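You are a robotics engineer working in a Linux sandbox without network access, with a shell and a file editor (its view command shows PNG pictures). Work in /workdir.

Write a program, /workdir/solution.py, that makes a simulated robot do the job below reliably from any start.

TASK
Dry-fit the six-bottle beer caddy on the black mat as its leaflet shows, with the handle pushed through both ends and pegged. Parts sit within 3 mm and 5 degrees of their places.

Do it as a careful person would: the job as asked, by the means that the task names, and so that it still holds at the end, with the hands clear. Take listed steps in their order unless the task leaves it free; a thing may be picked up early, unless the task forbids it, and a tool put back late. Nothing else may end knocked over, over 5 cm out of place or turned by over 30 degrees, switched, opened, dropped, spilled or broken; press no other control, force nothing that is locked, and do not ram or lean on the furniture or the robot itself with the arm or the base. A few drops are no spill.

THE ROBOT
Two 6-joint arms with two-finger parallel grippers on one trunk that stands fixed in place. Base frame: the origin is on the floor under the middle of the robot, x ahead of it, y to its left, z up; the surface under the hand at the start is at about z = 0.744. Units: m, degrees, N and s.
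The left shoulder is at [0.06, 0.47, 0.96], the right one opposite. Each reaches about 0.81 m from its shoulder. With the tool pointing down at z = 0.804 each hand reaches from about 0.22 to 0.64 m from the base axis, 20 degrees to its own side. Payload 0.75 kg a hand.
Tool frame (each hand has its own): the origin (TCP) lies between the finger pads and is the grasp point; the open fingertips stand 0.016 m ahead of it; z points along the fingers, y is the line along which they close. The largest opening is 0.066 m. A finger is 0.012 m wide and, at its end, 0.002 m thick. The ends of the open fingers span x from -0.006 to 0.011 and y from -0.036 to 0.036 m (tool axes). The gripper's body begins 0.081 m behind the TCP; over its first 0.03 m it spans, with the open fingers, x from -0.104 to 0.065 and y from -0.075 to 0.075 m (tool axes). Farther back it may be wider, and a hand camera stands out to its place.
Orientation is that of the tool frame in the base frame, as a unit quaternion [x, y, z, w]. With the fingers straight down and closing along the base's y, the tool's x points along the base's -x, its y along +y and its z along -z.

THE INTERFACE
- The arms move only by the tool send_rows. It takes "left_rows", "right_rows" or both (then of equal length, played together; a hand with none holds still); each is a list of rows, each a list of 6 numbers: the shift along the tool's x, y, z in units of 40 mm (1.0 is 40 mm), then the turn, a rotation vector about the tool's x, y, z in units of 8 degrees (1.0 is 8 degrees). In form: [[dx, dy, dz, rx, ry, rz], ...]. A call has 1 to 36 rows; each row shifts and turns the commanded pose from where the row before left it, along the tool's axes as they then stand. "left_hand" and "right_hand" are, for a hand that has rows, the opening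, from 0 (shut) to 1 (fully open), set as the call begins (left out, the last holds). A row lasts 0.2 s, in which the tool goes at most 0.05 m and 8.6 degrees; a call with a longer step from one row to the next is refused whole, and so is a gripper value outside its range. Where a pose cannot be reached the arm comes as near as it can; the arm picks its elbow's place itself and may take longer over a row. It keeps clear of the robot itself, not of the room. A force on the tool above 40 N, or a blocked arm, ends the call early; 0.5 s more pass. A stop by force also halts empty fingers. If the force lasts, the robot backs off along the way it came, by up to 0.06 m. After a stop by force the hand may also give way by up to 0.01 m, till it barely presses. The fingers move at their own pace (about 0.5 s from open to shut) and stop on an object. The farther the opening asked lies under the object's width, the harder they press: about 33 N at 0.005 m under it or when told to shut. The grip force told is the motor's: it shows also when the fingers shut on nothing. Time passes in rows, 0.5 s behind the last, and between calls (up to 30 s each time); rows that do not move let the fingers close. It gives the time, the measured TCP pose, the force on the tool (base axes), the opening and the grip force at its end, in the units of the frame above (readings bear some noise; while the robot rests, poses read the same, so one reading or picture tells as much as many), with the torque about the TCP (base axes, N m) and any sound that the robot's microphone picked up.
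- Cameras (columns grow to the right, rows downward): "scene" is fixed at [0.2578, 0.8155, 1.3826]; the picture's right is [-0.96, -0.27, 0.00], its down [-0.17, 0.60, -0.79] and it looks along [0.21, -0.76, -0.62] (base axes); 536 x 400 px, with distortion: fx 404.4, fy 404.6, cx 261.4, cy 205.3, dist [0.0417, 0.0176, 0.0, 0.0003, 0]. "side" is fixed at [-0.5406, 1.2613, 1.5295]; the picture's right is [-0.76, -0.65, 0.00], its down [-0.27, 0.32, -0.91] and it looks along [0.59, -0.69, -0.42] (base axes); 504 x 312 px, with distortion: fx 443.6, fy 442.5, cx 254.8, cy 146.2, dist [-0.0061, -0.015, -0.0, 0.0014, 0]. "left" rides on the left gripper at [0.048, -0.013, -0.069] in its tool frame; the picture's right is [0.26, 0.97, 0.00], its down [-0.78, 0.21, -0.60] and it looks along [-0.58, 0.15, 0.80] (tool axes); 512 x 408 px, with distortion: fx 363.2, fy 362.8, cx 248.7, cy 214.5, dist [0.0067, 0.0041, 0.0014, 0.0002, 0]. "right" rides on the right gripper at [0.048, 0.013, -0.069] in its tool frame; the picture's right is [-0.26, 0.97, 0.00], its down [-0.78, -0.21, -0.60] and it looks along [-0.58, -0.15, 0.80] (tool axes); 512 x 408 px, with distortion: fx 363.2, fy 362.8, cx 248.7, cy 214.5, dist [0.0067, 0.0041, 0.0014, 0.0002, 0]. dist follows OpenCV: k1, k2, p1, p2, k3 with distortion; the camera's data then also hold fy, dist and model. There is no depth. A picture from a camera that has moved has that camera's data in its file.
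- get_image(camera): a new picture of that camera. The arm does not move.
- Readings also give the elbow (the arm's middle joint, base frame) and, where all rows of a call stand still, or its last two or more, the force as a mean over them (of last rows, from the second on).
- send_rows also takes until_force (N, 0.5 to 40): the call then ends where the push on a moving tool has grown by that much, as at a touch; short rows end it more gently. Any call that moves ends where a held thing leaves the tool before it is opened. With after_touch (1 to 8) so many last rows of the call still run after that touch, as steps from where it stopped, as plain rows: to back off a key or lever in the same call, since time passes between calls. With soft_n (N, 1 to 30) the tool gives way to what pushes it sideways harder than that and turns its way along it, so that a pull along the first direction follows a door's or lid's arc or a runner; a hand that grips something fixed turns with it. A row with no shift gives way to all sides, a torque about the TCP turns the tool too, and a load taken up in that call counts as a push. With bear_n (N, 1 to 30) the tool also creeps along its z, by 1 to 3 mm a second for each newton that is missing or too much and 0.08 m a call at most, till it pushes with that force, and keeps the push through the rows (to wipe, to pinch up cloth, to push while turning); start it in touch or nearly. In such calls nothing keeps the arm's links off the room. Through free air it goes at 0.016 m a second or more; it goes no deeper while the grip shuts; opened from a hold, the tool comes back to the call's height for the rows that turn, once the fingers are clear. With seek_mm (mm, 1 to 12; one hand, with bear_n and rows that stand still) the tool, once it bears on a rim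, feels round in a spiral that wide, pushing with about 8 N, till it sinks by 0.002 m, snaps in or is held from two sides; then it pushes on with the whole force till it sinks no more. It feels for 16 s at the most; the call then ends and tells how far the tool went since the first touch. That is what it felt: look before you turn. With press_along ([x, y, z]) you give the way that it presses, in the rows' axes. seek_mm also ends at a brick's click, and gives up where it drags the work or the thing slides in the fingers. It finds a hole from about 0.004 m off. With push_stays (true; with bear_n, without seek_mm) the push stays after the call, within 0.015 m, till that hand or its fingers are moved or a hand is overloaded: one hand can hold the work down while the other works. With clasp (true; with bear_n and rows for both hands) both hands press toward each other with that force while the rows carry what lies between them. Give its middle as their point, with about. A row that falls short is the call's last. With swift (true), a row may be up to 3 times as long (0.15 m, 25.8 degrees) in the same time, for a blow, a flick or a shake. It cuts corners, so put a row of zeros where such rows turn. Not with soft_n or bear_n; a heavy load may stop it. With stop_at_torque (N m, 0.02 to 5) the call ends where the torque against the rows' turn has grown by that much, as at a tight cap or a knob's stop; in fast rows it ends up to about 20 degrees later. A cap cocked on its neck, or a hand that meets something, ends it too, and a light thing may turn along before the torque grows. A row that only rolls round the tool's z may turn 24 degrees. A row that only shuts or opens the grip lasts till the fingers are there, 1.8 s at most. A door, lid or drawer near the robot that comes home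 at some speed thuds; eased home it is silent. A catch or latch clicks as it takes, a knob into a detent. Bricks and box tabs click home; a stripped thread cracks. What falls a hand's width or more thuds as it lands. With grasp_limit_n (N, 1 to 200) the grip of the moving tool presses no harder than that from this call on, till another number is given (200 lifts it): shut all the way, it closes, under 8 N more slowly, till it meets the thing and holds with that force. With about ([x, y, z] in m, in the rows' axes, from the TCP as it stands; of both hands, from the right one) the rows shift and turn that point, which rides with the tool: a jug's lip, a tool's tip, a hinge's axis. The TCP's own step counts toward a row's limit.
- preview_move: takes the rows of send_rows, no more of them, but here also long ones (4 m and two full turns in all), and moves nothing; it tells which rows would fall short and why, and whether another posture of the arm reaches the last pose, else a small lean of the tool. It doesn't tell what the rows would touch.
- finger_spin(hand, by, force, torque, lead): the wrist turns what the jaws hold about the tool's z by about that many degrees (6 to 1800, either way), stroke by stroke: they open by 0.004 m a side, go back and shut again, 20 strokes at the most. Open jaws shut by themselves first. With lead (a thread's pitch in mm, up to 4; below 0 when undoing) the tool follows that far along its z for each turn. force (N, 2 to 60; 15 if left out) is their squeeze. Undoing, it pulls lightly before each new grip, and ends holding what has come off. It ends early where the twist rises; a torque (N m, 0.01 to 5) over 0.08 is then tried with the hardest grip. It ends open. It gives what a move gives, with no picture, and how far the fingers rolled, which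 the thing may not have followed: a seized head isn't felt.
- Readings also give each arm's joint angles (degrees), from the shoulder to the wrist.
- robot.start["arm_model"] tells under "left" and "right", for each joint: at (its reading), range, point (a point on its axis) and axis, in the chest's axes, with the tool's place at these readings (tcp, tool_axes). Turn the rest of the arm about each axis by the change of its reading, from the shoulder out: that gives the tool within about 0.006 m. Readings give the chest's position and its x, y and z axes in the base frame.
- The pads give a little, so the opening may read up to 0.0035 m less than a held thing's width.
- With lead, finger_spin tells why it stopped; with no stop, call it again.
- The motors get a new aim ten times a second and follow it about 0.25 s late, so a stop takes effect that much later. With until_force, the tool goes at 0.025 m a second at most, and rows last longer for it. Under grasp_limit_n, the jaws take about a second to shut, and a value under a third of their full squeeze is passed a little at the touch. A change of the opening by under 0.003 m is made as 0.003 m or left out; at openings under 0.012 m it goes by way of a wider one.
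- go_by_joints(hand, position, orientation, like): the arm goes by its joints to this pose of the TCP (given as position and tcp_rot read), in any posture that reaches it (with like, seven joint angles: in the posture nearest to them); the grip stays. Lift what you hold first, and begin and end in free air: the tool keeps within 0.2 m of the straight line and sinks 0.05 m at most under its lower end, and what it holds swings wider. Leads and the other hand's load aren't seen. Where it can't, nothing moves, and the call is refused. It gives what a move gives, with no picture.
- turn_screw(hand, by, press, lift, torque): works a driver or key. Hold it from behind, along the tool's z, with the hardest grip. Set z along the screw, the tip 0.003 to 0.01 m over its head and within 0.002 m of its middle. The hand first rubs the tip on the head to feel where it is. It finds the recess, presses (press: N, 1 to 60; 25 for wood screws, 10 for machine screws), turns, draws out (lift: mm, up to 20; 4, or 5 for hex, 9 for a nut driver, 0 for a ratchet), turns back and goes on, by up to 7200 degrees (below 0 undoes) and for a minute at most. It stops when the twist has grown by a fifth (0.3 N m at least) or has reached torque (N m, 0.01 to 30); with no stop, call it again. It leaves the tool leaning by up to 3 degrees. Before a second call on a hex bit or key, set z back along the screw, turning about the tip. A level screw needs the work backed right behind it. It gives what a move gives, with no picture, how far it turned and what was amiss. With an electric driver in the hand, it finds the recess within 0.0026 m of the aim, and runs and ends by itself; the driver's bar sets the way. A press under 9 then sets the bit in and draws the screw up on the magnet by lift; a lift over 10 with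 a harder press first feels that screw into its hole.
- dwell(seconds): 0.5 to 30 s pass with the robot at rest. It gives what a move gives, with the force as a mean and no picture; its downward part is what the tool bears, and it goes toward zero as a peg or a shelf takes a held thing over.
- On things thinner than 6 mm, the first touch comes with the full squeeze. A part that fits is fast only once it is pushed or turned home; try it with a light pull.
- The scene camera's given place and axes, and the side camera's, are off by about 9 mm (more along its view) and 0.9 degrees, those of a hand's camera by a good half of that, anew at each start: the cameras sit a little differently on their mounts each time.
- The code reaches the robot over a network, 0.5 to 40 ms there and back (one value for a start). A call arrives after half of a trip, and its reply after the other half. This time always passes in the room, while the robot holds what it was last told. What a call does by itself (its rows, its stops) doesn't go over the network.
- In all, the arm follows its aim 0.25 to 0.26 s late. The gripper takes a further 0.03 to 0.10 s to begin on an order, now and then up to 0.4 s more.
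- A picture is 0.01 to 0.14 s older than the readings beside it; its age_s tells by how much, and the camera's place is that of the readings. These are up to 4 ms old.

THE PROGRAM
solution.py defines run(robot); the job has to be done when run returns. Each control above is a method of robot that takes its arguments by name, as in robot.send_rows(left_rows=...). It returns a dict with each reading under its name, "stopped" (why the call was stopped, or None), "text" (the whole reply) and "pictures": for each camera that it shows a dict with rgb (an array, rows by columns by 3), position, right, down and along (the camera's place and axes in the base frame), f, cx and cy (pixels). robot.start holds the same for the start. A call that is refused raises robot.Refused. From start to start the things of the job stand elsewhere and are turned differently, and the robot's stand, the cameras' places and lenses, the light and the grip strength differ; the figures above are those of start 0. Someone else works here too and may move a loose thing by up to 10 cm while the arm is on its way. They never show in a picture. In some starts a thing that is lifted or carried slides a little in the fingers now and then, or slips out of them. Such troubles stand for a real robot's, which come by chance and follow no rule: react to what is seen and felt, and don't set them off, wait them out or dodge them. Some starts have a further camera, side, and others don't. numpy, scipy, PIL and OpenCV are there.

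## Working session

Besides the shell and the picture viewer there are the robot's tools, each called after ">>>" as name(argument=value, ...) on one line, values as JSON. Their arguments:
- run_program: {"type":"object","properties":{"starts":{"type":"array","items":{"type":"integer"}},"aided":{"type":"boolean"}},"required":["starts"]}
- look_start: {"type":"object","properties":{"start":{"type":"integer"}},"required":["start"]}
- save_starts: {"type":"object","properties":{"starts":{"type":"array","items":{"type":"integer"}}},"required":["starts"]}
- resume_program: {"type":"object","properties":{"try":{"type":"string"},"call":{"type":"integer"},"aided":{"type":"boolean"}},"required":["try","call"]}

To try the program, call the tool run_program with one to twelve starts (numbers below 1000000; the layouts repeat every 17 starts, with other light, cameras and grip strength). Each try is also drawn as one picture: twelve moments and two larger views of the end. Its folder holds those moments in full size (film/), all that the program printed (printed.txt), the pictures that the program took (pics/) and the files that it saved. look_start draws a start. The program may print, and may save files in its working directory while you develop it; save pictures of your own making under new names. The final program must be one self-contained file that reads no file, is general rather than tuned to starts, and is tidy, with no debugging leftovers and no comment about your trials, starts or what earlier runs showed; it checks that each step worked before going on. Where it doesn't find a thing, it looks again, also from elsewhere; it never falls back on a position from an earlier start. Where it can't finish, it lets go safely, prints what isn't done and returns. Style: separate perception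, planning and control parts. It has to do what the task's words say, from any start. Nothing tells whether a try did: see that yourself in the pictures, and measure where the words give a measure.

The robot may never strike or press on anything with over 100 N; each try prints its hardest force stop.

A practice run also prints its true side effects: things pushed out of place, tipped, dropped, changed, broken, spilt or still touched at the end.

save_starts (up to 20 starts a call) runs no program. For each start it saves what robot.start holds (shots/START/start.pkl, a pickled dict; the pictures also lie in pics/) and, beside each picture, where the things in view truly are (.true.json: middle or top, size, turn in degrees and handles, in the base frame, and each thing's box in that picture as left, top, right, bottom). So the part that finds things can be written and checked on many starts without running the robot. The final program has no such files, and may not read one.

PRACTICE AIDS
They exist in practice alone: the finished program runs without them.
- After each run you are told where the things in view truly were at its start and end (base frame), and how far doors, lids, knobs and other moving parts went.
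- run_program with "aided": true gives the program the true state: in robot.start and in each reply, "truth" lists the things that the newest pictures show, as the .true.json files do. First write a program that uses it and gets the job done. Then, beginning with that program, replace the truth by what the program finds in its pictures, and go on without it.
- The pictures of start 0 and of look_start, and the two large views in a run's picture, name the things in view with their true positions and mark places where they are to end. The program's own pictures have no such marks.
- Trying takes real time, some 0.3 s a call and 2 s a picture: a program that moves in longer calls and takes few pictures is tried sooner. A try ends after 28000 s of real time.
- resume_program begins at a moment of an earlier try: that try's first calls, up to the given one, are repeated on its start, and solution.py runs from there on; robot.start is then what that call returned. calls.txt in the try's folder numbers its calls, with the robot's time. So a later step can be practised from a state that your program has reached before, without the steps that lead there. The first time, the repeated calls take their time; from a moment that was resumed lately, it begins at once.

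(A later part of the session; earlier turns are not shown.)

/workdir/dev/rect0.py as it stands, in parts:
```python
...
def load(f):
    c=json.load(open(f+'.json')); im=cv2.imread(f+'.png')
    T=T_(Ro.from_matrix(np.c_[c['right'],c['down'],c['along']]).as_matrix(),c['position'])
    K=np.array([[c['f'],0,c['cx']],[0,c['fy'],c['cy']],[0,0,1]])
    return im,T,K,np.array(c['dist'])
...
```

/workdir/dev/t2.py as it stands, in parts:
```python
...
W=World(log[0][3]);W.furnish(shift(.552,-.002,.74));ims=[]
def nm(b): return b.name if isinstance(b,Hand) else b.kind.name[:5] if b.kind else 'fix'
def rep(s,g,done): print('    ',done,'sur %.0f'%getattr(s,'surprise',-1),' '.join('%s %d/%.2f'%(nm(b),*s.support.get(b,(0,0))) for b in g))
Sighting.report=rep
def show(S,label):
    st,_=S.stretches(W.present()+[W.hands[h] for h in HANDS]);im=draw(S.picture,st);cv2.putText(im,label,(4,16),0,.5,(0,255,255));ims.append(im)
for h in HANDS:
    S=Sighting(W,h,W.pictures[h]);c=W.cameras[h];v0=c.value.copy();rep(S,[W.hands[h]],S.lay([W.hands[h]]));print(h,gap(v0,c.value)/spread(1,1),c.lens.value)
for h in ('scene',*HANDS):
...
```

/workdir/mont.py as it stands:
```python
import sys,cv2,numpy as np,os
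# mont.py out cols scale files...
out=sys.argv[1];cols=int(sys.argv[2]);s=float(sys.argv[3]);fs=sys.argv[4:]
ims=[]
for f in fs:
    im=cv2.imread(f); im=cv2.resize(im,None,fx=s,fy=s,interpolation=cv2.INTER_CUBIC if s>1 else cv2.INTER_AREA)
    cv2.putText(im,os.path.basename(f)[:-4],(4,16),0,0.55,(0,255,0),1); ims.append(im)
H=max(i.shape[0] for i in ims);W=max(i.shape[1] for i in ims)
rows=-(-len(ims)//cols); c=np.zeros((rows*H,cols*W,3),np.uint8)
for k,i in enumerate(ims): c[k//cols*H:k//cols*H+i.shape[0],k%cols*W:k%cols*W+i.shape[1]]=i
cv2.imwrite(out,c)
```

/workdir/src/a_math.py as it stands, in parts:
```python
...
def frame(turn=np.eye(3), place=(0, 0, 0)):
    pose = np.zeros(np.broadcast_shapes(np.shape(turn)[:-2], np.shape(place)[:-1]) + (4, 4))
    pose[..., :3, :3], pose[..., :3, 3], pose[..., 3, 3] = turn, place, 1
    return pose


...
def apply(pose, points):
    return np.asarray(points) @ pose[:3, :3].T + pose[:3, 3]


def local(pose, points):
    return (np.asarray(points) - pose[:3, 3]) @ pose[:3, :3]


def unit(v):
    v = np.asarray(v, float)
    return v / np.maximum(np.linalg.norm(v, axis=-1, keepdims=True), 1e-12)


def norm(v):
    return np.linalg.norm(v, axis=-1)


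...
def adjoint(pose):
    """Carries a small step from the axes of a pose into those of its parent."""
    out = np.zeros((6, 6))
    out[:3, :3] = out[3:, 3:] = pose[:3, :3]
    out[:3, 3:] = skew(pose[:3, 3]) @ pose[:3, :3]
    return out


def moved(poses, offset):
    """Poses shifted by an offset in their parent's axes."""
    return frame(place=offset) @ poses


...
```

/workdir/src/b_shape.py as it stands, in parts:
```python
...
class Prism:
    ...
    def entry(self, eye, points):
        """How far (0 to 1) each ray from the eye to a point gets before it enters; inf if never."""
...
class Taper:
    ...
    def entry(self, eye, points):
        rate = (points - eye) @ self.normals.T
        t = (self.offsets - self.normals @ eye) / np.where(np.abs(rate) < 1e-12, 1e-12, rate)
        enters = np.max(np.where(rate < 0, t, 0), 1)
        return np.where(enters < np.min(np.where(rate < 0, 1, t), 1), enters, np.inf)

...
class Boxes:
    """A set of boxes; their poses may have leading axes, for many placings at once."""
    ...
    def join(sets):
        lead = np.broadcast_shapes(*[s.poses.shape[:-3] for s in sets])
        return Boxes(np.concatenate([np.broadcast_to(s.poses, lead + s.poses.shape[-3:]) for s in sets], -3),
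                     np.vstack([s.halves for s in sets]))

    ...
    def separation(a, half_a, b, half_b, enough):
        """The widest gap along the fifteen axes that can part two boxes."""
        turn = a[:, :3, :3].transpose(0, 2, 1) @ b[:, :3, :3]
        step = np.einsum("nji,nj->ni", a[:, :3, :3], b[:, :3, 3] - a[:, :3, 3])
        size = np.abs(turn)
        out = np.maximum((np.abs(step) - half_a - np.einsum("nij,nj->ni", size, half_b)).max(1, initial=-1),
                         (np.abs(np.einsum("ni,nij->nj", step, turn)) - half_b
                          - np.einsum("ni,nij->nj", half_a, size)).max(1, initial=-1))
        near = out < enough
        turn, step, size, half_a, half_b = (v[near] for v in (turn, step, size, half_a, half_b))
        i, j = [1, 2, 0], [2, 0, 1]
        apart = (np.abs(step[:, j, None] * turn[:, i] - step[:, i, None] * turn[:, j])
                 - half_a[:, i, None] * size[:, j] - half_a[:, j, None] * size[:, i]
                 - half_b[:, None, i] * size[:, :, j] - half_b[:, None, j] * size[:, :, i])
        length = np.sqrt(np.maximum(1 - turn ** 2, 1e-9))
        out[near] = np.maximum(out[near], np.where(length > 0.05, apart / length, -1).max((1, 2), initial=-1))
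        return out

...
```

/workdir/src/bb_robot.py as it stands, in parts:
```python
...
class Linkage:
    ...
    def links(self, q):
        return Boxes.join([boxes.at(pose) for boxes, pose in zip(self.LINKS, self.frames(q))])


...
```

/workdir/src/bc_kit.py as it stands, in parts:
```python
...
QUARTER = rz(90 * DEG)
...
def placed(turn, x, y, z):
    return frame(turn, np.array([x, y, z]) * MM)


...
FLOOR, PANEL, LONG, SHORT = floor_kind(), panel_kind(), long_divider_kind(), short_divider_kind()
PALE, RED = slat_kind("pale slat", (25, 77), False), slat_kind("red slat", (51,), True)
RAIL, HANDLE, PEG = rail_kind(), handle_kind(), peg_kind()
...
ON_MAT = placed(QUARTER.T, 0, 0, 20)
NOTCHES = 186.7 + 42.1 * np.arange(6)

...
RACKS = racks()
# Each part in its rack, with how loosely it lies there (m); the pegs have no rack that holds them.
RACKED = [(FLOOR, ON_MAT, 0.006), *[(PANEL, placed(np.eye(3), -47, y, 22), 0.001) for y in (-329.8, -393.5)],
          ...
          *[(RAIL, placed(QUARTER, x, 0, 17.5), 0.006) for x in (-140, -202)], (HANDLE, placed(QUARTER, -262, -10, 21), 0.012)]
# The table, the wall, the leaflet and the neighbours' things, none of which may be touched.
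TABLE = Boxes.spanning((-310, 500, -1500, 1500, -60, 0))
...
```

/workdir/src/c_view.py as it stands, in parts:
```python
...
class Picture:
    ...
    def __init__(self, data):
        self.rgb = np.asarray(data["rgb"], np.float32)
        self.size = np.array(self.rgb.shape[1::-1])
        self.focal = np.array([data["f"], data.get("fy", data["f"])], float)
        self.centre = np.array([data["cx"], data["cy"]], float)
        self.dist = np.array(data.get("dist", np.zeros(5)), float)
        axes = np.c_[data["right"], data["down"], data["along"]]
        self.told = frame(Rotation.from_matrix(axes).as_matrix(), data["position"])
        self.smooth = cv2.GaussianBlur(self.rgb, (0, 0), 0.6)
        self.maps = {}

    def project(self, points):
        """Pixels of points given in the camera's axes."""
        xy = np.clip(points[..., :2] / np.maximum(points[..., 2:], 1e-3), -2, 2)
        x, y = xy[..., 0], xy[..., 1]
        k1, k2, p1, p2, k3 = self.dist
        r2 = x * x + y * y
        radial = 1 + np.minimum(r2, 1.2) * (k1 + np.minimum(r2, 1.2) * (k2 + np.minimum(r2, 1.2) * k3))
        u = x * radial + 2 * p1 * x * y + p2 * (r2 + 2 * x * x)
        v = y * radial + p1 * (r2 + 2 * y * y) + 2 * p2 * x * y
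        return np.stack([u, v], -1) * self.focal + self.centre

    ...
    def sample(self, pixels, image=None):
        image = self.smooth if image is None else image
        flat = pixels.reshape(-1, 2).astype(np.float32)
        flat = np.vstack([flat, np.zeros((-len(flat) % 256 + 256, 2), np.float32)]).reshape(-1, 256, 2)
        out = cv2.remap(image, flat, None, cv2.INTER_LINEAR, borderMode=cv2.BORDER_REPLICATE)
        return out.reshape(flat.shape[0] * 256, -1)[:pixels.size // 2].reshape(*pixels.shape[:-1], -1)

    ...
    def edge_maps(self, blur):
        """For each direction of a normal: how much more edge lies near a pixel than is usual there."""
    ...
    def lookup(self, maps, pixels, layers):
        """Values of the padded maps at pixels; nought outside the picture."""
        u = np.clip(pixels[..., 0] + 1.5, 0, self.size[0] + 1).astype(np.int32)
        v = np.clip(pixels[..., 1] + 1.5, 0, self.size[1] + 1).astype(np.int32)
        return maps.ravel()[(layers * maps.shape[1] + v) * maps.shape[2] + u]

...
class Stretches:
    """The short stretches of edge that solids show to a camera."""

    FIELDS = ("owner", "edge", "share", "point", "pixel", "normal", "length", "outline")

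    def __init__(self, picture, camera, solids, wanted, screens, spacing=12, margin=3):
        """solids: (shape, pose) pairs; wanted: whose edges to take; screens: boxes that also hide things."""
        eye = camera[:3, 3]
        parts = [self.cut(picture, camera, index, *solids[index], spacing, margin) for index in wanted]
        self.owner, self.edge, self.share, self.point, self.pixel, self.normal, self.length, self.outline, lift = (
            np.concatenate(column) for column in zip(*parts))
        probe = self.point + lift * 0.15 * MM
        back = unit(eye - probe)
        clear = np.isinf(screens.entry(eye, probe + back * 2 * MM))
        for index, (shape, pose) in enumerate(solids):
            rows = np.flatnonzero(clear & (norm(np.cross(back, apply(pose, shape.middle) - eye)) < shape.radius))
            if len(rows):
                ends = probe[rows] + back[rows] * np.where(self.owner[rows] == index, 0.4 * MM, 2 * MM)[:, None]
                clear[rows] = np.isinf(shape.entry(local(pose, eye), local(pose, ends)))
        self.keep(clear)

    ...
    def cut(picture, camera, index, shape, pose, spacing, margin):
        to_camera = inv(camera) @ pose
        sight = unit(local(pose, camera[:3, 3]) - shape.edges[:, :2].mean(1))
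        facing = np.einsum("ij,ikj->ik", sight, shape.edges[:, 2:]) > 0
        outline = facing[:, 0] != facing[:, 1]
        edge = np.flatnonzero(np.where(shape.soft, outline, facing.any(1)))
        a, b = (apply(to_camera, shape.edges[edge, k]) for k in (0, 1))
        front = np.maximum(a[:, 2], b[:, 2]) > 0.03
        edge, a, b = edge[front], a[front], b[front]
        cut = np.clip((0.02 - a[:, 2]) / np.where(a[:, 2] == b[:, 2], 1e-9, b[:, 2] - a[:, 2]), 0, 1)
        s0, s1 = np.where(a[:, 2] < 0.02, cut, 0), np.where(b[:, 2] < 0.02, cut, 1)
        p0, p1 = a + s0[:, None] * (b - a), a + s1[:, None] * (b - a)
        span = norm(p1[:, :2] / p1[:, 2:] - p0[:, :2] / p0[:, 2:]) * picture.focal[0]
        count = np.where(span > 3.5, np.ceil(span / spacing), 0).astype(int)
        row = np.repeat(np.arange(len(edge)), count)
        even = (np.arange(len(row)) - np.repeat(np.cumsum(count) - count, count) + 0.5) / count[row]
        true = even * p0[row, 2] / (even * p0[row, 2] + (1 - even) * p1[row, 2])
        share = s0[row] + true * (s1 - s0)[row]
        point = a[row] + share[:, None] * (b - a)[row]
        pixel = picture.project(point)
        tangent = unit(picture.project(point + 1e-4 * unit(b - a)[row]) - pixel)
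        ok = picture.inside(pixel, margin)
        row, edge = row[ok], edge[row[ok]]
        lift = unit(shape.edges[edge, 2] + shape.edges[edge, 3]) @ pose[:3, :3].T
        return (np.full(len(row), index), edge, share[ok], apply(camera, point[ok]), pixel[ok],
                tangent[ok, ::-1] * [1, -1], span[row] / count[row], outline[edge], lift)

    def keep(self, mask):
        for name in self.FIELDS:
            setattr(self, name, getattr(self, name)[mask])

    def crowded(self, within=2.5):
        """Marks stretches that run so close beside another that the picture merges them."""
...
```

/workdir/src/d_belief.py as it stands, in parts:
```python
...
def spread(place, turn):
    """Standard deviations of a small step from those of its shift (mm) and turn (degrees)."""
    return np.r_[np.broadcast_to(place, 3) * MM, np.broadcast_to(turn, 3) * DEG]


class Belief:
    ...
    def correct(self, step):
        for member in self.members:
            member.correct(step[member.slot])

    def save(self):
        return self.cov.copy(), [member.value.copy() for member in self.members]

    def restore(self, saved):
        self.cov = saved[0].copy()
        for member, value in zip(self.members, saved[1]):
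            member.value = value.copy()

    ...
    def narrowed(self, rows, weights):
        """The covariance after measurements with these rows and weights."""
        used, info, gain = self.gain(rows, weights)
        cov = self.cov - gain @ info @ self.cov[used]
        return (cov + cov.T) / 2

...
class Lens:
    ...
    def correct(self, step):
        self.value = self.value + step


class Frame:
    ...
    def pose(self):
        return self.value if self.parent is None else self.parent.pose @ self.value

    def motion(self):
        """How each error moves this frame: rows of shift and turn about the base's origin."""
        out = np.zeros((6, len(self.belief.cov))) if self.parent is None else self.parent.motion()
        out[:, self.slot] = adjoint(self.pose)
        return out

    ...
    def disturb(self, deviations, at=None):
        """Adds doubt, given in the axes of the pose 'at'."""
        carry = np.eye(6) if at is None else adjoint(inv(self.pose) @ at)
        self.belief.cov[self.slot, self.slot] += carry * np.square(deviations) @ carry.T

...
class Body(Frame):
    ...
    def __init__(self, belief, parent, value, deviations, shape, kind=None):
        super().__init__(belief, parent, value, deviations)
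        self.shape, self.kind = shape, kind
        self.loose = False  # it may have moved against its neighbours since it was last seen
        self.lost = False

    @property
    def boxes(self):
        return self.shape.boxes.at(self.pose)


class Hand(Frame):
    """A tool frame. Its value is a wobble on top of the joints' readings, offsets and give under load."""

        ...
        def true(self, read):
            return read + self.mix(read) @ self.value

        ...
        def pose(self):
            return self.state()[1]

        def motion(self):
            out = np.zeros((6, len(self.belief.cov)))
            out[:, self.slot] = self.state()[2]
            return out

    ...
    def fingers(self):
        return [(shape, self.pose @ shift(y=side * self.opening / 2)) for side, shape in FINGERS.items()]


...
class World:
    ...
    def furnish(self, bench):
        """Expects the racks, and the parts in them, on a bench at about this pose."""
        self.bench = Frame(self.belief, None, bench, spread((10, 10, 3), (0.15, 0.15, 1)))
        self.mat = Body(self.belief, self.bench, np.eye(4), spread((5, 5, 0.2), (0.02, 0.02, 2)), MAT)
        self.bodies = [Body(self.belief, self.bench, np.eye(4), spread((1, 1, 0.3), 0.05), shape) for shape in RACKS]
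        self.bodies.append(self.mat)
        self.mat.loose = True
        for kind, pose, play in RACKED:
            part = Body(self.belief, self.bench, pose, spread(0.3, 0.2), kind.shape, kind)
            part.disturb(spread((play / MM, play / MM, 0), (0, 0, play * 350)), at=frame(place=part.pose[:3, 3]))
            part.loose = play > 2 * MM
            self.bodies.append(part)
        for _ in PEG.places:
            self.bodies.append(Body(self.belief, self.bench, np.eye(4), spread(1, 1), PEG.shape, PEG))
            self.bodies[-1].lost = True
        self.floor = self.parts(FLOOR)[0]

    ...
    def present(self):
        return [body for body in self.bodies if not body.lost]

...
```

View /workdir/v/a.png

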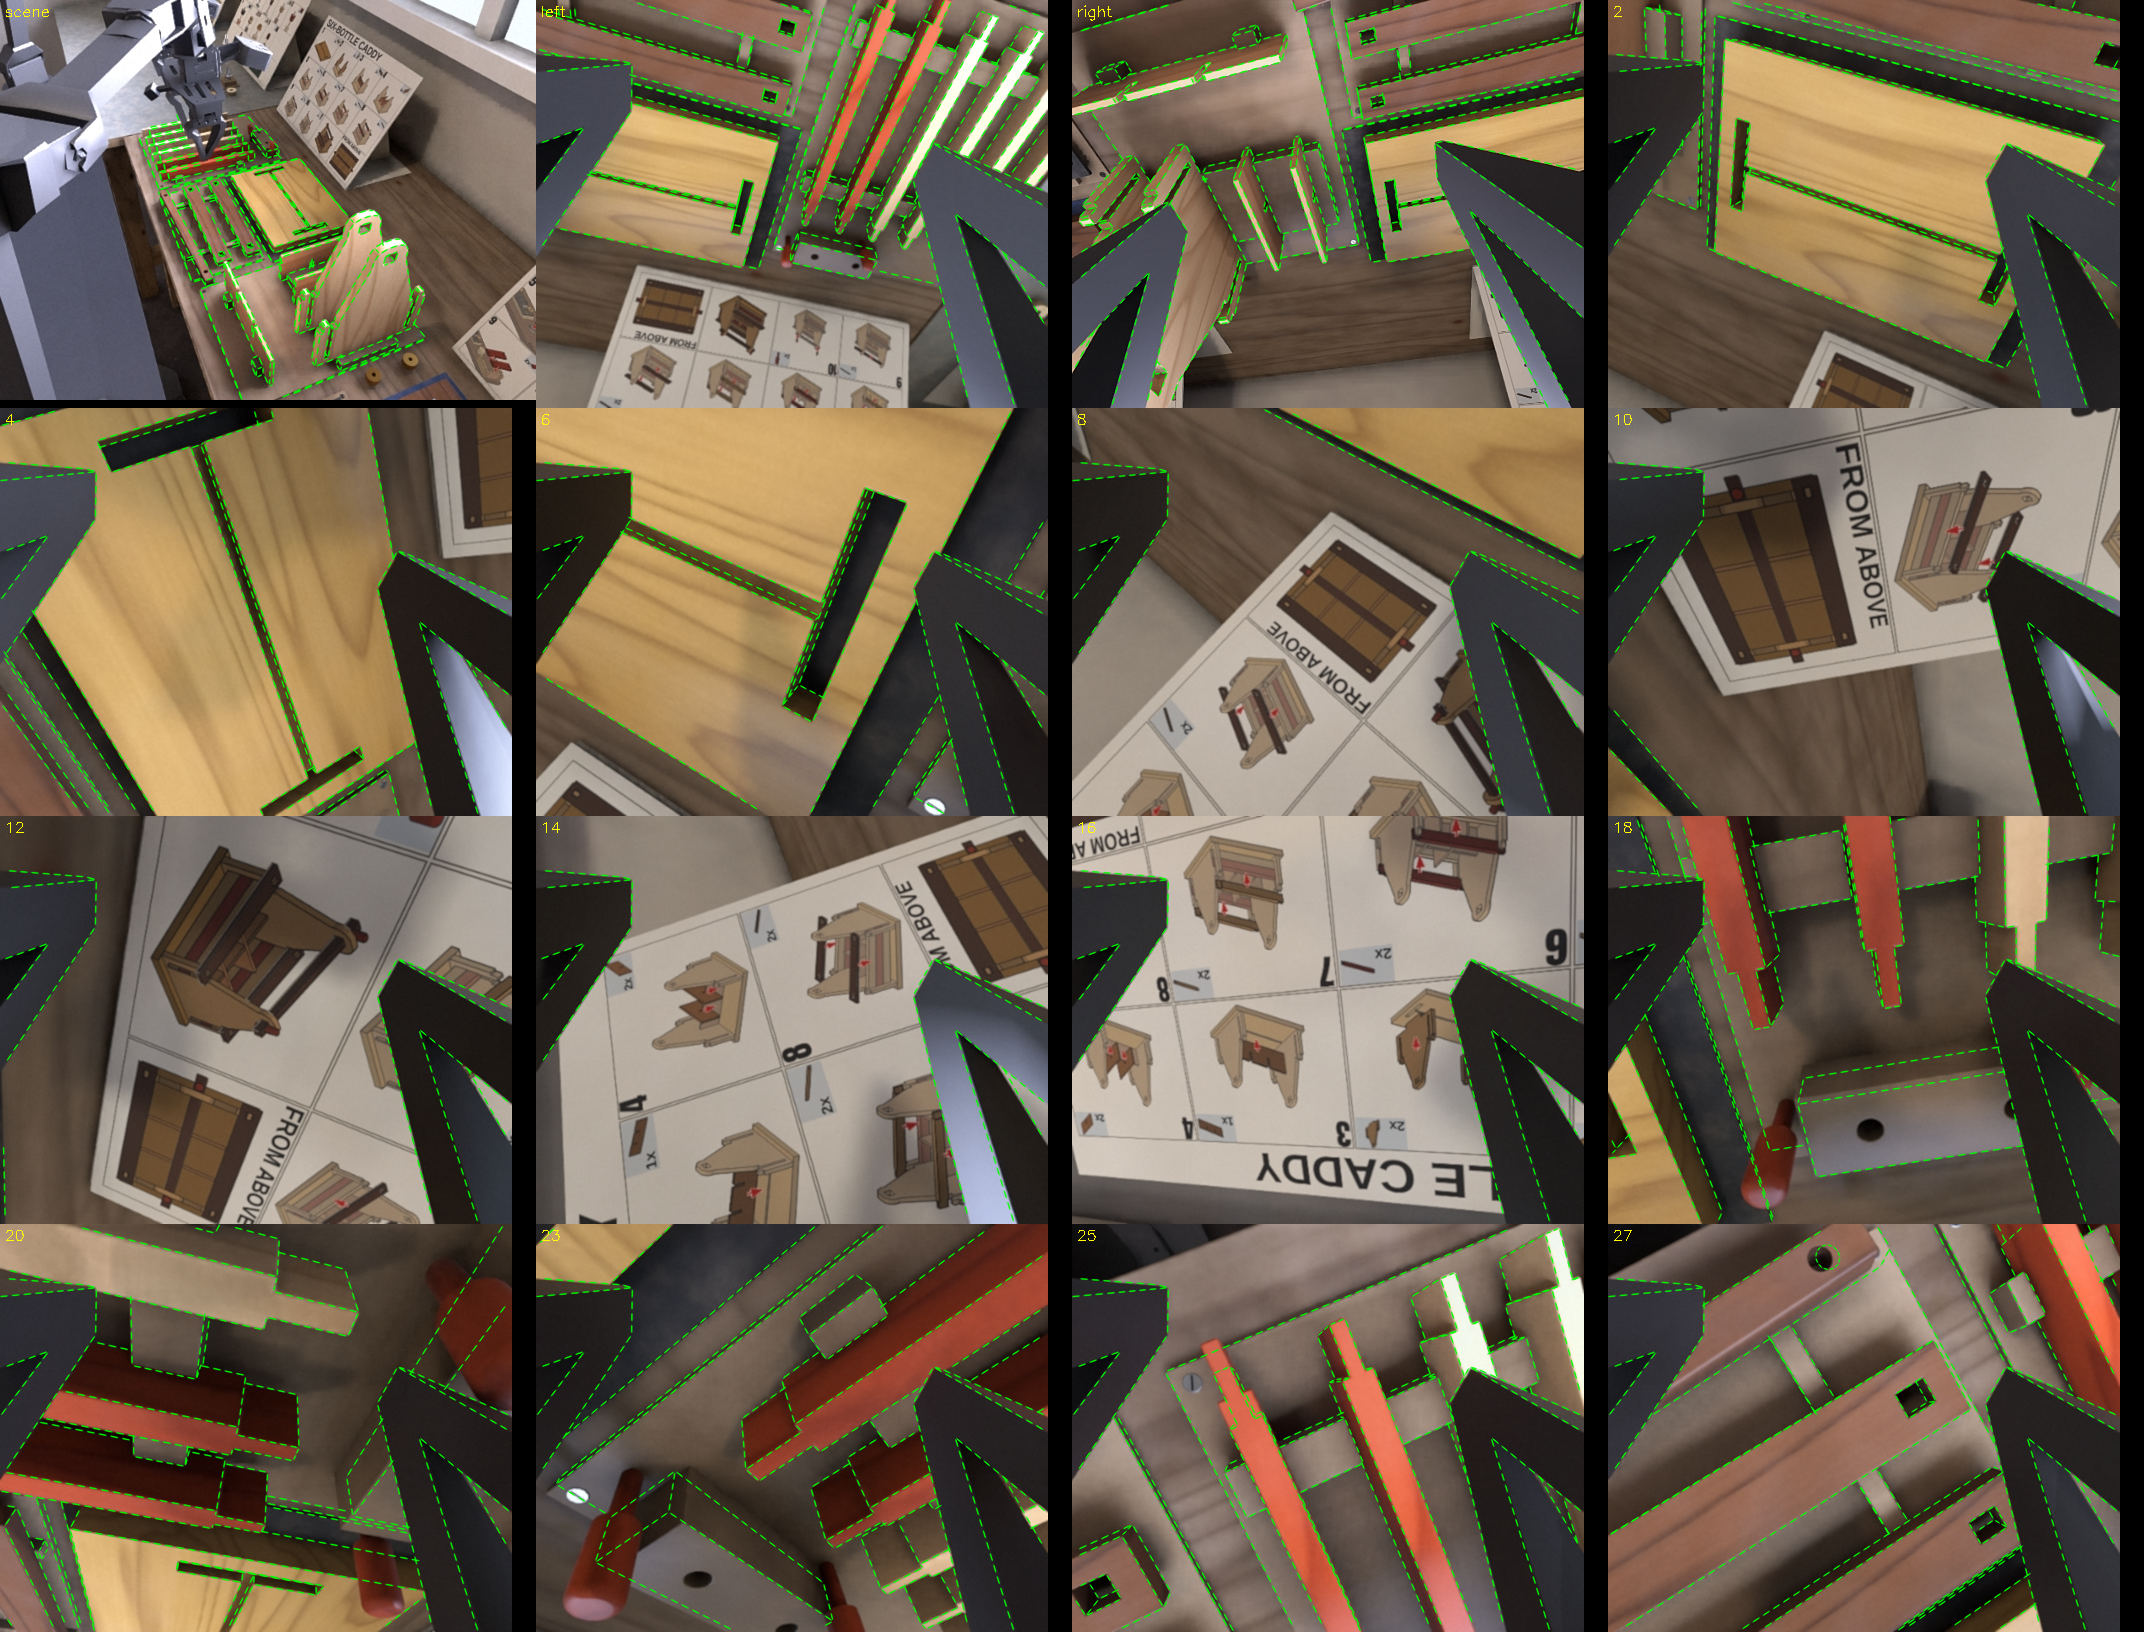

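```bash
cd /workdir && python3 - <<'E'
s=open('src/d_belief.py').read()
s=s.replace('''        self.loose = False  # it may have moved against its neighbours since it was last seen
        self.lost = False
''','''        self.lost = False

    @property
    def root(self):
        """The frame with which this one stands or moves."""
        if self.kind is FLOOR or isinstance(self.parent, Hand):
            return self
        return self.parent
''')
s=s.replace("        self.mat.loose = True\n","")
s=s.replace('''            part.disturb(spread((play / MM, play / MM, 0), (0, 0, play * 350)), at=frame(place=part.pose[:3, 3]))
            part.loose = play > 2 * MM
''','''            part.disturb(spread((*play[:2], 0), (0, 0, play[2])))
''')
open('src/d_belief.py','w').write(s)
s=open('src/bc_kit.py').read()
a=s.index("# Each part in its rack");b=s.index("# The table, the wall")
s=s[:a]+'''# Each part in its rack, with its play there along and across (mm) and in turn (degrees).
RACKED = [(FLOOR, ON_MAT, (6, 6, 2.5)), *[(PANEL, placed(np.eye(3), -47, y, 22), (2, 0.7, 0.3)) for y in (-330.3, -393.8)],
          (LONG, placed(QUARTER, -217, -290.7, 8), (5, 0.5, 0.3)),
          *[(SHORT, placed(np.eye(3), -47, y, 6), (4, 0.7, 0.3)) for y in (-205.3, -265.3)],
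          *[(RED if k < 2 else PALE, placed(np.eye(3), -133, y, 23), (7, 0.6, 0.3)) for k, y in enumerate(NOTCHES)],
          *[(RAIL, placed(QUARTER, x, 0, 17.5), (6, 5, 2.5)) for x in (-140, -202)],
          (HANDLE, placed(QUARTER, -260, -10, 21), (15, 6, 2.5))]
'''+s[b:]
s=s.replace("NOTCHES = 186.7 + 42.1 * np.arange(6)","NOTCHES = 187.2 + 42.1 * np.arange(6)")
open('src/bc_kit.py','w').write(s)
E
cat > src/e_track.py <<'E'


# ---------------------------------------------------------------- perception: matching edges

class Evidence:
    """How much edge (pixels) of a body a picture should show, and which share of it is there beyond chance.

    Both are given for all edges, and then for those that tell the body's place along each of its axes."""

    def __init__(self, amount=np.zeros(4), found=np.zeros(4)):
        self.amount, self.found = amount, found
        self.support = found / np.maximum(amount, 1e-6)

    def __add__(self, other):
        return Evidence(self.amount + other.amount, self.found + other.found)

    @property
    def margin(self):
        return self.found - 0.25 * self.amount

    @property
    def against(self):
        return self.margin[0] < -12 or np.any(self.found[1:] - 0.15 * self.amount[1:] < -4)


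class Sighting:
    """One picture, set against what the world is believed to be."""

    def __init__(self, world, name, picture):
        self.world, self.belief, self.picture, self.name = world, world.belief, picture, name
        self.camera = world.cameras[name]
        self.rng = np.random.default_rng(0)
        self.play = {body: self.belief.cov[body.slot, body.slot].copy() for body in world.bodies}
        self.evidence = {}

    def solids(self):
        """What can be seen: (frame, shape, pose) of the bodies and the fingers, and the boxes of the arms."""
        solids = [(body, body.shape, body.pose) for body in self.world.present()]
        screens = []
        for hand in self.world.hands.values():
            solids += [(hand, shape, pose) for shape, pose in hand.fingers()]
            if hand is not self.camera.parent:
                screens += [hand.linkage.hand(hand.opening).at(hand.pose), hand.linkage.links(hand.q)]
        return solids, Boxes.join(screens)

    def stretches(self, frames, firm=None, spacing=12, margin=3):
        """The visible edges of some frames, with how each error moves their pixels.

        Firm edges are those that the body's own play leaves in place; firm=None takes all."""
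        lens, picture, eye = self.camera.lens, self.picture, self.camera.pose
        picture.set_lens(lens.value)
        solids, screens = self.solids()
        wanted = [k for k, solid in enumerate(solids) if solid[0] in frames]
        seen = Stretches(picture, eye, [solid[1:] for solid in solids], wanted, screens, spacing, margin)
        pull = picture.flow(local(eye, seen.point)) @ eye[:3, :3].T
        pull = np.concatenate([pull, np.cross(seen.point[:, None], pull)], 2)
        flow, own = np.zeros((len(pull), 2, len(self.belief.cov))), self.camera.motion()
        still, axis = np.ones(len(pull), bool), np.ones((len(pull), 4))
        for k in np.unique(seen.owner):
            body, mine = solids[k][0], seen.owner == k
            flow[mine] = pull[mine] @ (body.motion() - own)
            rows = np.einsum("ni,nij->nj", seen.normal[mine], pull[mine]) @ adjoint(body.pose)
            axis[mine, 1:] = unit(rows[:, :3]) ** 2
            if body in self.play and body.root is not body:
                still[mine] = np.sum(rows @ self.play[body] * rows, 1) < 2.0 ** 2
        flow[:, :, lens.slot] = np.dstack([seen.pixel - picture.centre, np.tile(np.eye(2), (len(pull), 1, 1))])
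        seen.add(flow=flow, rows=np.einsum("ni,nij->nj", seen.normal, flow), firm=still, axis=axis,
                 edge=seen.edge + 1000 * seen.owner, owner=np.array([frames.index(solids[k][0]) for k in seen.owner], int))
        if firm is not None:
            seen.keep(still == firm)
        return seen

    def worth(self, seen, trust=1.0):
        """The weight of each stretch: those of one edge share its bias."""
        trust = trust * np.minimum(seen.length / 10, 1) * np.where(seen.crowded(), 0.15, 1)
        _, edge = np.unique(seen.edge, return_inverse=True)
        scale = self.picture.focal[0] / norm(seen.point - self.camera.pose[:3, 3])
        bias = 0.3 ** 2 + (0.2 * MM * scale) ** 2
        return trust / (0.4 ** 2 + bias * np.bincount(edge, trust)[edge] / 2)

    def search(self, frames, firm, start, blur):
        """The correction that lays the edges best on those of the picture; None if there is no need to search."""
        seen = self.stretches(frames, firm, spacing=20, margin=-25 if blur > 3 else 0)
        if len(seen) < 2:
            return None
        seen.keep(self.rng.permutation(len(seen))[:220])
        used = np.flatnonzero(np.any(seen.flow != 0, (0, 1)))
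        values, vectors = np.linalg.eigh(self.belief.cov[np.ix_(used, used)])
        whiten = vectors[:, values > 1e-14] / np.sqrt(values[values > 1e-14])
        root = self.belief.cov[:, used] @ whiten
        moves = seen.flow.reshape(-1, len(root)) @ root
        _, sizes, modes = np.linalg.svd(moves / np.sqrt(len(seen)), full_matrices=False)
        count = min(np.sum(sizes > 1.0), 7)
        if count == 0:
            return None
        sizes, modes = sizes[:count], modes[:count]
        now, moves = modes @ whiten.T @ start[used], (modes @ moves.T).astype(np.float32)
        maps, layers = self.picture.edge_maps(blur), self.picture.layers(seen.normal)
        weights, pixels = (seen.length / 20).astype(np.float32), seen.pixel.astype(np.float32)

        def score(steps):
            shifted = pixels + (steps.astype(np.float32) @ moves).reshape(len(steps), -1, 2)
            return self.picture.lookup(maps, shifted, layers) @ weights - 0.15 * np.sum((steps + now) ** 2, 1)

        width = np.ones(count) * 1.3 if blur > 3 else np.minimum(1.2, 3 / sizes)
        number = int(np.clip(150 * np.prod(np.maximum(width * sizes / blur, 1)), 600, 20000))
        steps = self.rng.normal(size=(number, count)) * width * self.rng.uniform(0.3, 1.2, (number, 1))
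        for jitter in (1.2, 0.8, 0.5, 0.3):
            best = steps[np.argsort(-score(steps))[:50]]
            noise = self.rng.normal(size=(1000, count)) * np.minimum(jitter * blur / sizes, 0.4)
            steps = np.vstack([best, np.repeat(best, 20, 0) + noise])
        return start + root @ (steps[np.argmax(score(steps))] @ modes)

    def solve(self, seen, start, sigma):
        """The correction that fits the stretches to the steps that lie about sigma from them."""
        likely = seen.strength * np.exp(-0.5 * ((seen.offset - seen.moved[:, None]) / sigma) ** 2)
        total = likely.sum(1)
        misses = np.sum(likely * seen.offset, 1) / np.maximum(total, 1e-9)
        seen.add(weight=self.worth(seen, total / (total + 0.08)) / max(sigma, 1) ** 2)
        used, _, gain = self.belief.gain(seen.rows, seen.weight)
        step = gain @ (seen.rows[:, used].T @ (seen.weight * (misses + seen.rows @ start)))
        seen.add(moved=seen.rows @ (step - start))
        return step

    def probe(self, frames, firm=None):
        """The stretches, with the colour steps that lie across them."""
        seen = self.stretches(frames, firm)
        offset, strength = self.picture.steps(seen.pixel, seen.normal, seen.length, 8)
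        seen.add(offset=offset, strength=strength, moved=np.zeros(len(seen)))
        return seen

    @staticmethod
    def weigh(seen, count):
        """The evidence for each of the frames."""
        near = np.abs(seen.offset - seen.moved[:, None])
        hit = np.max(seen.strength * np.exp(-0.5 * (near / 1.0) ** 2), 1, initial=0)
        chance = np.sum(seen.strength * ((near > 2.5) & (near < 8)), 1) * 0.2
        amounts = [seen.axis.T * seen.length * (seen.owner == k) for k in range(count)]
        return [Evidence(amount.sum(1), amount @ (hit - chance)) for amount in amounts]

    def lay(self, frames, firm=None):
        """Fits the frames' edges to the picture, and keeps the result as far as the picture bears it out."""
        saved, step = self.belief.save(), np.zeros(len(self.belief.cov))

        def move_to(new):
            self.belief.restore(saved)
            self.belief.correct(new)
            return new

        searched = False
        for blur in (4, 2.5):
            found = self.search(frames, firm, step, blur)
            if found is not None:
                step, searched = move_to(found), True
        for sigmas in ((2.5, 2, 1.5), (1.5, 1.1, 0.9)):
            seen, start = self.probe(frames, firm), step
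            if len(seen) < 2:
                move_to(0 * step)
                return False
            for sigma in sigmas:
                step = self.solve(seen, start, sigma)
            move_to(step)
        for k, evidence in enumerate(self.weigh(seen, len(frames))):
            doubted = evidence.margin < (np.array([10, 5, 5, 5]) if searched and len(frames) == 1 else -3)
            seen.keep((seen.owner != k) | np.all(seen.axis[:, doubted] < 0.3, 1))
        if len(seen) < 2 or sum(self.weigh(seen, len(frames)), Evidence()).margin[0] < (10 if searched else 0):
            move_to(0 * step)
            return False
        move_to(self.solve(seen, start, 0.8))
        self.belief.cov = self.belief.narrowed(seen.rows, seen.weight)
        return True

    def absorb(self):
        """Takes in the edges that stand firmly together, and the loose ones body by body, the plainest first."""
        bodies = self.world.present()
        seen = self.stretches(bodies, spacing=25, margin=-10)
        firm, loose = (np.bincount(seen.owner, seen.length * mask, len(bodies)) for mask in (seen.firm, ~seen.firm))
        groups = [(amount / 2, [body], False) for body, amount in zip(bodies, loose)]
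        for root in {body.root: None for body in bodies}:
            family = [k for k, body in enumerate(bodies) if body.root is root and firm[k] > 0]
            groups.append((firm[family].sum(), [bodies[k] for k in family], True))
        for amount, frames, still in sorted(groups, key=lambda group: -group[0]):
            if amount > 10:
                self.lay(frames, still)
        self.assess()

    def assess(self):
        bodies = self.world.present()
        self.evidence = dict(zip(bodies, self.weigh(self.probe(bodies), len(bodies))))
        self.eye = self.camera.pose

    def regain(self, body, deviations, at=None):
        """Looks for a body that is not where it was thought to be, within so much of there."""
        saved, before = self.belief.save(), self.evidence[body]
        body.disturb(deviations, at)
        if self.lay([body]):
            after = self.weigh(self.probe([body]), 1)[0]
            if after.support[0] > 0.35 and not after.against and after.margin.sum() > max(before.margin.sum(), 0) + 20:
                self.assess()
                return True
        self.belief.restore(saved)
        return False
E
python3 - <<'E'
s=open('/workdir/src/c_view.py').read()
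s=s.replace('''        self.focal = np.array([data["f"], data.get("fy", data["f"])], float)
        self.centre = np.array([data["cx"], data["cy"]], float)
''','''        self.given = np.array([[data["f"], data.get("fy", data["f"])], [data["cx"], data["cy"]]], float)
        self.focal, self.centre = self.given
''')
s=s.replace('''    def project(self, points):''','''    def set_lens(self, errors):
        self.focal, self.centre = self.given[0] * (1 + errors[0]), self.given[1] + errors[1:]

    def project(self, points):''')
s=s.replace('''    FIELDS = ("owner", "edge", "share", "point", "pixel", "normal", "length", "outline")

''','')
s=s.replace('''        self.owner, self.edge, self.share, self.point, self.pixel, self.normal, self.length, self.outline, lift = (
            np.concatenate(column) for column in zip(*parts))
''','''        self.owner, self.edge, self.point, self.pixel, self.normal, self.length, lift = (
            np.concatenate(column) for column in zip(*parts))
''')
s=s.replace('''        share = s0[row] + true * (s1 - s0)[row]
        point = a[row] + share[:, None] * (b - a)[row]
''','''        point = p0[row] + true[:, None] * (p1 - p0)[row]
''')
s=s.replace('''edge, share[ok], apply(camera, point[ok]), pixel[ok],
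                tangent[ok, ::-1] * [1, -1], span[row] / count[row], outline[edge], lift)

    def keep(self, mask):
        for name in self.FIELDS:
            setattr(self, name, getattr(self, name)[mask])
''','''edge, apply(camera, point[ok]), pixel[ok],
                tangent[ok, ::-1] * [1, -1], span[row] / count[row], lift)

    def __len__(self):
        return len(self.pixel)

    def add(self, **columns):
        vars(self).update(columns)

    def keep(self, mask):
        self.add(**{name: column[mask] for name, column in vars(self).items()})
''')
s=s.replace('''        return out.reshape(flat.shape[0] * 256, -1)[:pixels.size // 2].reshape(*pixels.shape[:-1], -1)''','''        out = out.reshape(flat.shape[0] * 256, -1)
        return out[:pixels.size // 2].reshape(*pixels.shape[:-1], out.shape[1])''')
s=s.replace("clear = np.isinf(screens.entry(eye, probe + back * 2 * MM))","clear = np.isinf(screens.entry(eye, probe + back * 2 * MM))")
open('/workdir/src/c_view.py','w').write(s)
s=open('/workdir/dev/t2.py').read()
s=s.replace('''def rep(s,g,done): print('    ',done,'sur %.0f'%getattr(s,'surprise',-1),' '.join('%s %d/%.2f'%(nm(b),*s.support.get(b,(0,0))) for b in g))
Sighting.report=rep
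''','''def rep(s): print('    ',' '.join('%s %d/%.2f%s'%(nm(b),e.amount[0],e.support[0],'!'+str(e.margin.round()) if e.against else '') for b,e in s.evidence.items() if e.amount[0]>50))
''').replace("st,_=S.stretches","rep(S);st=S.stretches").replace("rep(S,[W.hands[h]],S.lay([W.hands[h]]))","print(S.lay([W.hands[h]]))")
open('/workdir/dev/t2.py','w').write(s)
E
python3 dev/t2.py
```

```text
True
left [ 0.149  3.914 16.547  0.17   0.524  0.069] [-0.005  0.084 -0.098]
True
right [ 3.911 -8.625  5.731 -0.112  0.305 -0.455] [-0.001 -0.927  0.94 ]
scene
     fix 638/0.29 fix 473/0.36 fix 1084/0.46 fix 373/0.40 floor 830/0.53 end p 552/0.50 end p 829/0.44 long  400/0.49 short 224/0.49 short 105/0.46 red s 292/0.40 red s 189/0.47 pale  155/0.45 pale  142/0.48 pale  118/0.52 pale  87/0.53 top r 351/0.35 top r 355/0.37 handl 244/0.51
left
     fix 1752/0.51 fix 256/0.66 fix 510/0.67 floor 1371/0.65 red s 722/0.75 red s 766/0.77 pale  805/0.71 pale  595/0.71 pale  258/0.70 pale  116/0.63 top r 833/0.55 top r 376/0.56
right
     fix 264/0.61 fix 1751/0.58 fix 624/0.67 floor 1143/0.70 end p 797/0.51 end p 491/0.50 long  779/0.63 short 350/0.62 short 354/0.60 top r 826/0.56 top r 509/0.58
2 left
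   t 0.16
     fix 448/0.69 fix 597/0.61 fix 1140/0.75 floor 2643/0.64 top r 530/0.52
4 left
   t 0.12
     fix 389/0.30 fix 204/0.60 fix 341/0.76 floor 2346/0.70 top r 283/0.69
6 left
   t 0.11
     fix 186/0.55 fix 203/0.57 floor 2342/0.65
8 left
   t 0.10
     fix 342/0.40 floor 322/0.38
10 left
   t 0.09
     fix 130/0.53 floor 83/0.61
12 left
   t 0.07
     fix 71/0.88
14 left
   t 0.01
     
16 left
   t 0.01
     
18 left
   t 0.18
     fix 1674/0.44 fix 678/0.63 floor 544/0.73 red s 625/0.69 red s 612/0.64 pale  455/0.79 pale  144/0.63
20 left
   t 0.19
     fix 994/0.27 fix 335/0.40 fix 419/0.40 floor 1314/0.66 red s 827/0.80 red s 767/0.77 pale  846/0.81 top r 283/0.68
23 left
   t 0.15
     fix 2143/0.41 fix 330/0.58 floor 190/0.83 red s 1053/0.73 red s 553/0.72 pale  325/0.80 pale  163/0.78
25 left
   t 0.15
     fix 1434/0.64 fix 483/0.70 red s 862/0.56![272. -13. 284.   1.] red s 1007/0.83 pale  516/0.74 pale  550/0.75 top r 527/0.62
27 left
   t 0.18
     fix 597/0.57 fix 665/0.70 fix 275/0.23 floor 142/0.71 red s 420/0.62![155.  -7.  91.  72.] top r 889/0.69 top r 1408/0.74 handl 537/0.32![ 36. -16.  53.  -0.]
29 left
   t 0.17
     fix 117/0.65 fix 997/0.50 fix 229/0.68 fix 806/0.69 floor 942/0.72 red s 52/0.10 top r 1332/0.56 top r 1258/0.70 handl 659/0.06![-128.   -0. -124.   -3.]
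31 left
   t 0.13
     fix 70/0.54 end p 1736/0.51 end p 725/0.42 long  71/0.41 short 453/0.90 short 583/0.70
33 left
   t 0.16
     fix 1475/0.67 fix 129/0.85 floor 107/0.92 end p 507/0.51 end p 58/0.73 short 1086/0.56 short 523/0.69
35 left
   t 0.23
     fix 2356/0.59 fix 540/0.66 fix 748/0.80 floor 1461/0.51 red s 864/0.51![222.  -9. 223.   7.] red s 892/0.77 pale  896/0.66 pale  833/0.72 pale  567/0.75 pale  430/0.80 top r 511/0.51 top r 180/0.61
37 right
   t 0.15
     fix 918/0.67 fix 557/0.54 fix 130/0.69 floor 130/0.63 long  231/0.58 top r 849/0.75 top r 1161/0.62 handl 773/0.31
39 right
   t 0.18
     fix 2490/0.37 fix 164/0.79 floor 417/0.55 end p 412/0.57 end p 55/0.47 long  1379/0.64 short 315/0.48 short 296/0.62 handl 123/0.36
41 right
   t 0.14
     fix 1465/0.52 end p 485/0.57 long  1361/0.65 short 131/0.62
43 right
   t 0.17
     fix 154/0.59 fix 1173/0.53 fix 197/0.60 floor 175/0.61 end p 1447/0.61 end p 788/0.77 long  642/0.72 short 236/0.47 short 394/0.63 top r 69/0.59
45 right
   t 0.19
     fix 138/0.54 fix 1450/0.52 floor 297/0.58 end p 1128/0.52 end p 1625/0.57 long  670/0.57 short 95/0.88 handl 95/0.47
47 right
   t 0.17
     fix 56/0.66 fix 1693/0.48 end p 186/0.46 end p 1716/0.57 long  402/0.54 top r 54/0.46 handl 53/0.43
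49 right
   t 0.18
     fix 79/0.40 fix 1605/0.45 end p 372/0.44 end p 1109/0.53 long  769/0.66 top r 105/0.55
51 right
   t 0.17
     fix 113/0.36 fix 1828/0.41 end p 330/0.42 end p 967/0.55 long  372/0.65 top r 80/0.49 handl 50/0.41
53 right
   t 0.19
     fix 50/0.39 fix 114/0.28 end p 478/0.50 end p 1909/0.59 long  401/0.52 red s 105/0.33![ 8. -9.  1. 17.] top r 142/0.37 handl 130/0.30
55 right
   t 0.21
     fix 73/0.13 fix 440/0.58 fix 1056/0.51 fix 68/0.67 floor 331/0.40 end p 1086/0.48 end p 1659/0.57 long  474/0.59 short 167/0.44 top r 228/0.51 top r 269/0.55 handl 139/0.58
57 right
   t 0.19
     fix 412/0.68 fix 1259/0.51 fix 308/0.65 floor 182/0.77 end p 1014/0.55 end p 995/0.49 long  786/0.51 short 183/0.53 short 356/0.60 top r 297/0.57 top r 281/0.63
left [[-0.079 -0.352 -0.136  1.139 -1.87   0.157]
 [-0.114 -0.059 -0.019 -0.054  0.046 -0.147]
 [ 0.     0.036 -0.073  0.214 -0.235 -0.002]] [0.002 1.481 0.293]
right [[-0.028 -0.217  0.285 -1.231 -1.04  -0.07 ]
 [ 0.031 -0.004 -0.037 -0.046  0.001 -0.012]
 [ 0.    -0.    -0.024 -0.115 -0.062 -0.007]] [-0.001 -1.097 -0.804]
[[ 1.     0.007 -0.001  0.558]
 [-0.007  1.    -0.    -0.006]
 [ 0.001  0.     1.     0.741]
 [ 0.     0.     0.     1.   ]]
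fix [ 0.135 -0.217 -0.282] -0.01720570358195707 [0.406 0.222 0.167 0.038 0.035 0.033]
fix [ 0.352 -0.428 -0.07 ] 0.039352990649953755 [0.398 0.237 0.158 0.035 0.041 0.036]
fix [-0.358 -0.691  0.16 ] 0.00798023392834985 [0.399 0.225 0.148 0.029 0.032 0.033]
fix [ 0.695 -0.354 -0.092] 0.039280636432785 [0.399 0.227 0.11  0.018 0.019 0.047]
floor [ 0.188 -0.612 20.171] -90.03108008758129 [0.223 0.396 0.104 0.055 0.035 0.041]
end p [ -46.794 -331.081   22.102] 0.04959845185579733 [0.401 0.23  0.127 0.043 0.042 0.05 ]
end p [ -46.819 -394.046   22.022] 0.15050660655235468 [0.411 0.231 0.142 0.043 0.041 0.049]
long  [-217.169 -291.207    7.727] 90.00182928638625 [0.238 0.392 0.132 0.067 0.047 0.04 ]
short [ -46.548 -205.723    6.036] 0.1151082991073498 [0.399 0.242 0.121 0.121 0.082 0.077]
short [ -46.771 -265.822    5.989] 0.09516943006536341 [0.41  0.246 0.132 0.121 0.096 0.084]
red s [-133.191  187.37    23.128] -0.31336040525449477 [0.431 0.217 0.119 0.13  0.056 0.041]
red s [-133.095  229.229   23.314] -0.06792805857497944 [0.44  0.218 0.148 0.135 0.073 0.045]
pale  [-132.94   271.721   22.984] -0.10954191442055322 [0.451 0.221 0.158 0.131 0.078 0.051]
pale  [-133.047  314.02    23.013] -0.0038851484271715925 [0.464 0.231 0.178 0.159 0.088 0.067]
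pale  [-132.416  356.186   22.958] -0.08197823803863655 [6.945 0.265 0.265 0.189 0.179 0.14 ]
pale  [-133.024  398.374   22.992] -0.13167233012595939 [6.956 0.299 0.27  0.19  0.184 0.199]
top r [-140.052   -0.467   17.57 ] 90.03539243054703 [0.222 0.396 0.114 0.165 0.049 0.042]
top r [-202.228   -0.537   17.557] 90.04371347079758 [0.227 0.396 0.126 0.174 0.052 0.041]
handl [-255.836  -20.188   20.836] 93.73497983417211 [0.278 0.399 0.178 0.182 0.074 0.049]
```

```bash
cd /workdir && python3 - <<'E'
import pickle,numpy as np
log=pickle.load(open('runs/004_start4/log.pkl','rb'))
last=None
for i,e in enumerate(log):
    t=e[3].get('truth')
    if not t: continue
    s=[(x['name'],x['centre'],x['yaw']) for x in t if x['name'] in('red slat','handle peg') or 'handle' in x['name']]
    if s!=last: print(i-1,e[0],e[1],e[3].get('stopped'),s)
    last=s
for i,e in enumerate(log):
    if e[0]=='move' and 20<i<32: print(i-1,e[3]['left_position'],e[3]['left_tcp_rot'],e[3]['stopped'],e[3]['left_contact_force'])
E
python3 mont.py v/a.png 2 1.5 runs/004_start4/pics/{037_left,040_left,051_right,054_right}.png
```

```text
-1 start None None [('red slat', [0.419, 0.227, 0.763], 0.0), ('handle peg', [0.567, 0.271, 0.772], -176.0), ('red slat', [0.419, 0.185, 0.763], 0.0), ('handle peg', [0.59, 0.177, 0.77], 119.0)]
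19 move left None [('red slat', [0.419, 0.227, 0.763], 0.0), ('handle peg', [0.567, 0.275, 0.772], -178.0), ('red slat', [0.419, 0.185, 0.763], 0.0), ('handle peg', [0.59, 0.177, 0.77], 119.0)]
21 move left None [('red slat', [0.419, 0.227, 0.763], 0.0), ('handle peg', [0.567, 0.277, 0.772], 178.0), ('red slat', [0.419, 0.185, 0.763], 0.0), ('handle peg', [0.59, 0.177, 0.77], 119.0)]
24 move left None [('red slat', [0.419, 0.227, 0.763], 0.0), ('handle peg', [0.567, 0.277, 0.772], 178.0), ('red slat', [0.409, 0.185, 0.763], 0.0), ('handle peg', [0.59, 0.177, 0.77], 119.0)]
21 [0.523, 0.1727, 0.7945] [-0.24, 0.967, 0.06, -0.056] None [-21.6, 14.2, 1.9]
22 [0.5208, 0.166, 0.7936] [-0.327, 0.941, 0.075, -0.049] None [-22.2, 15.6, 2.0]
24 [0.3159, 0.2091, 0.8334] [0.302, 0.912, 0.115, -0.252] None [9.1, -9.6, -5.8]
26 [0.3404, 0.0827, 0.8387] [0.356, 0.883, 0.127, -0.279] None [-16.7, 21.7, 0.8]
28 [0.3332, -0.0032, 0.954] [-0.082, 0.955, -0.098, -0.268] None [8.1, -9.5, -3.3]
30 [0.4663, -0.1101, 0.93] [0.75, 0.554, -0.042, 0.358] None [-13.2, 18.7, -0.9]
```

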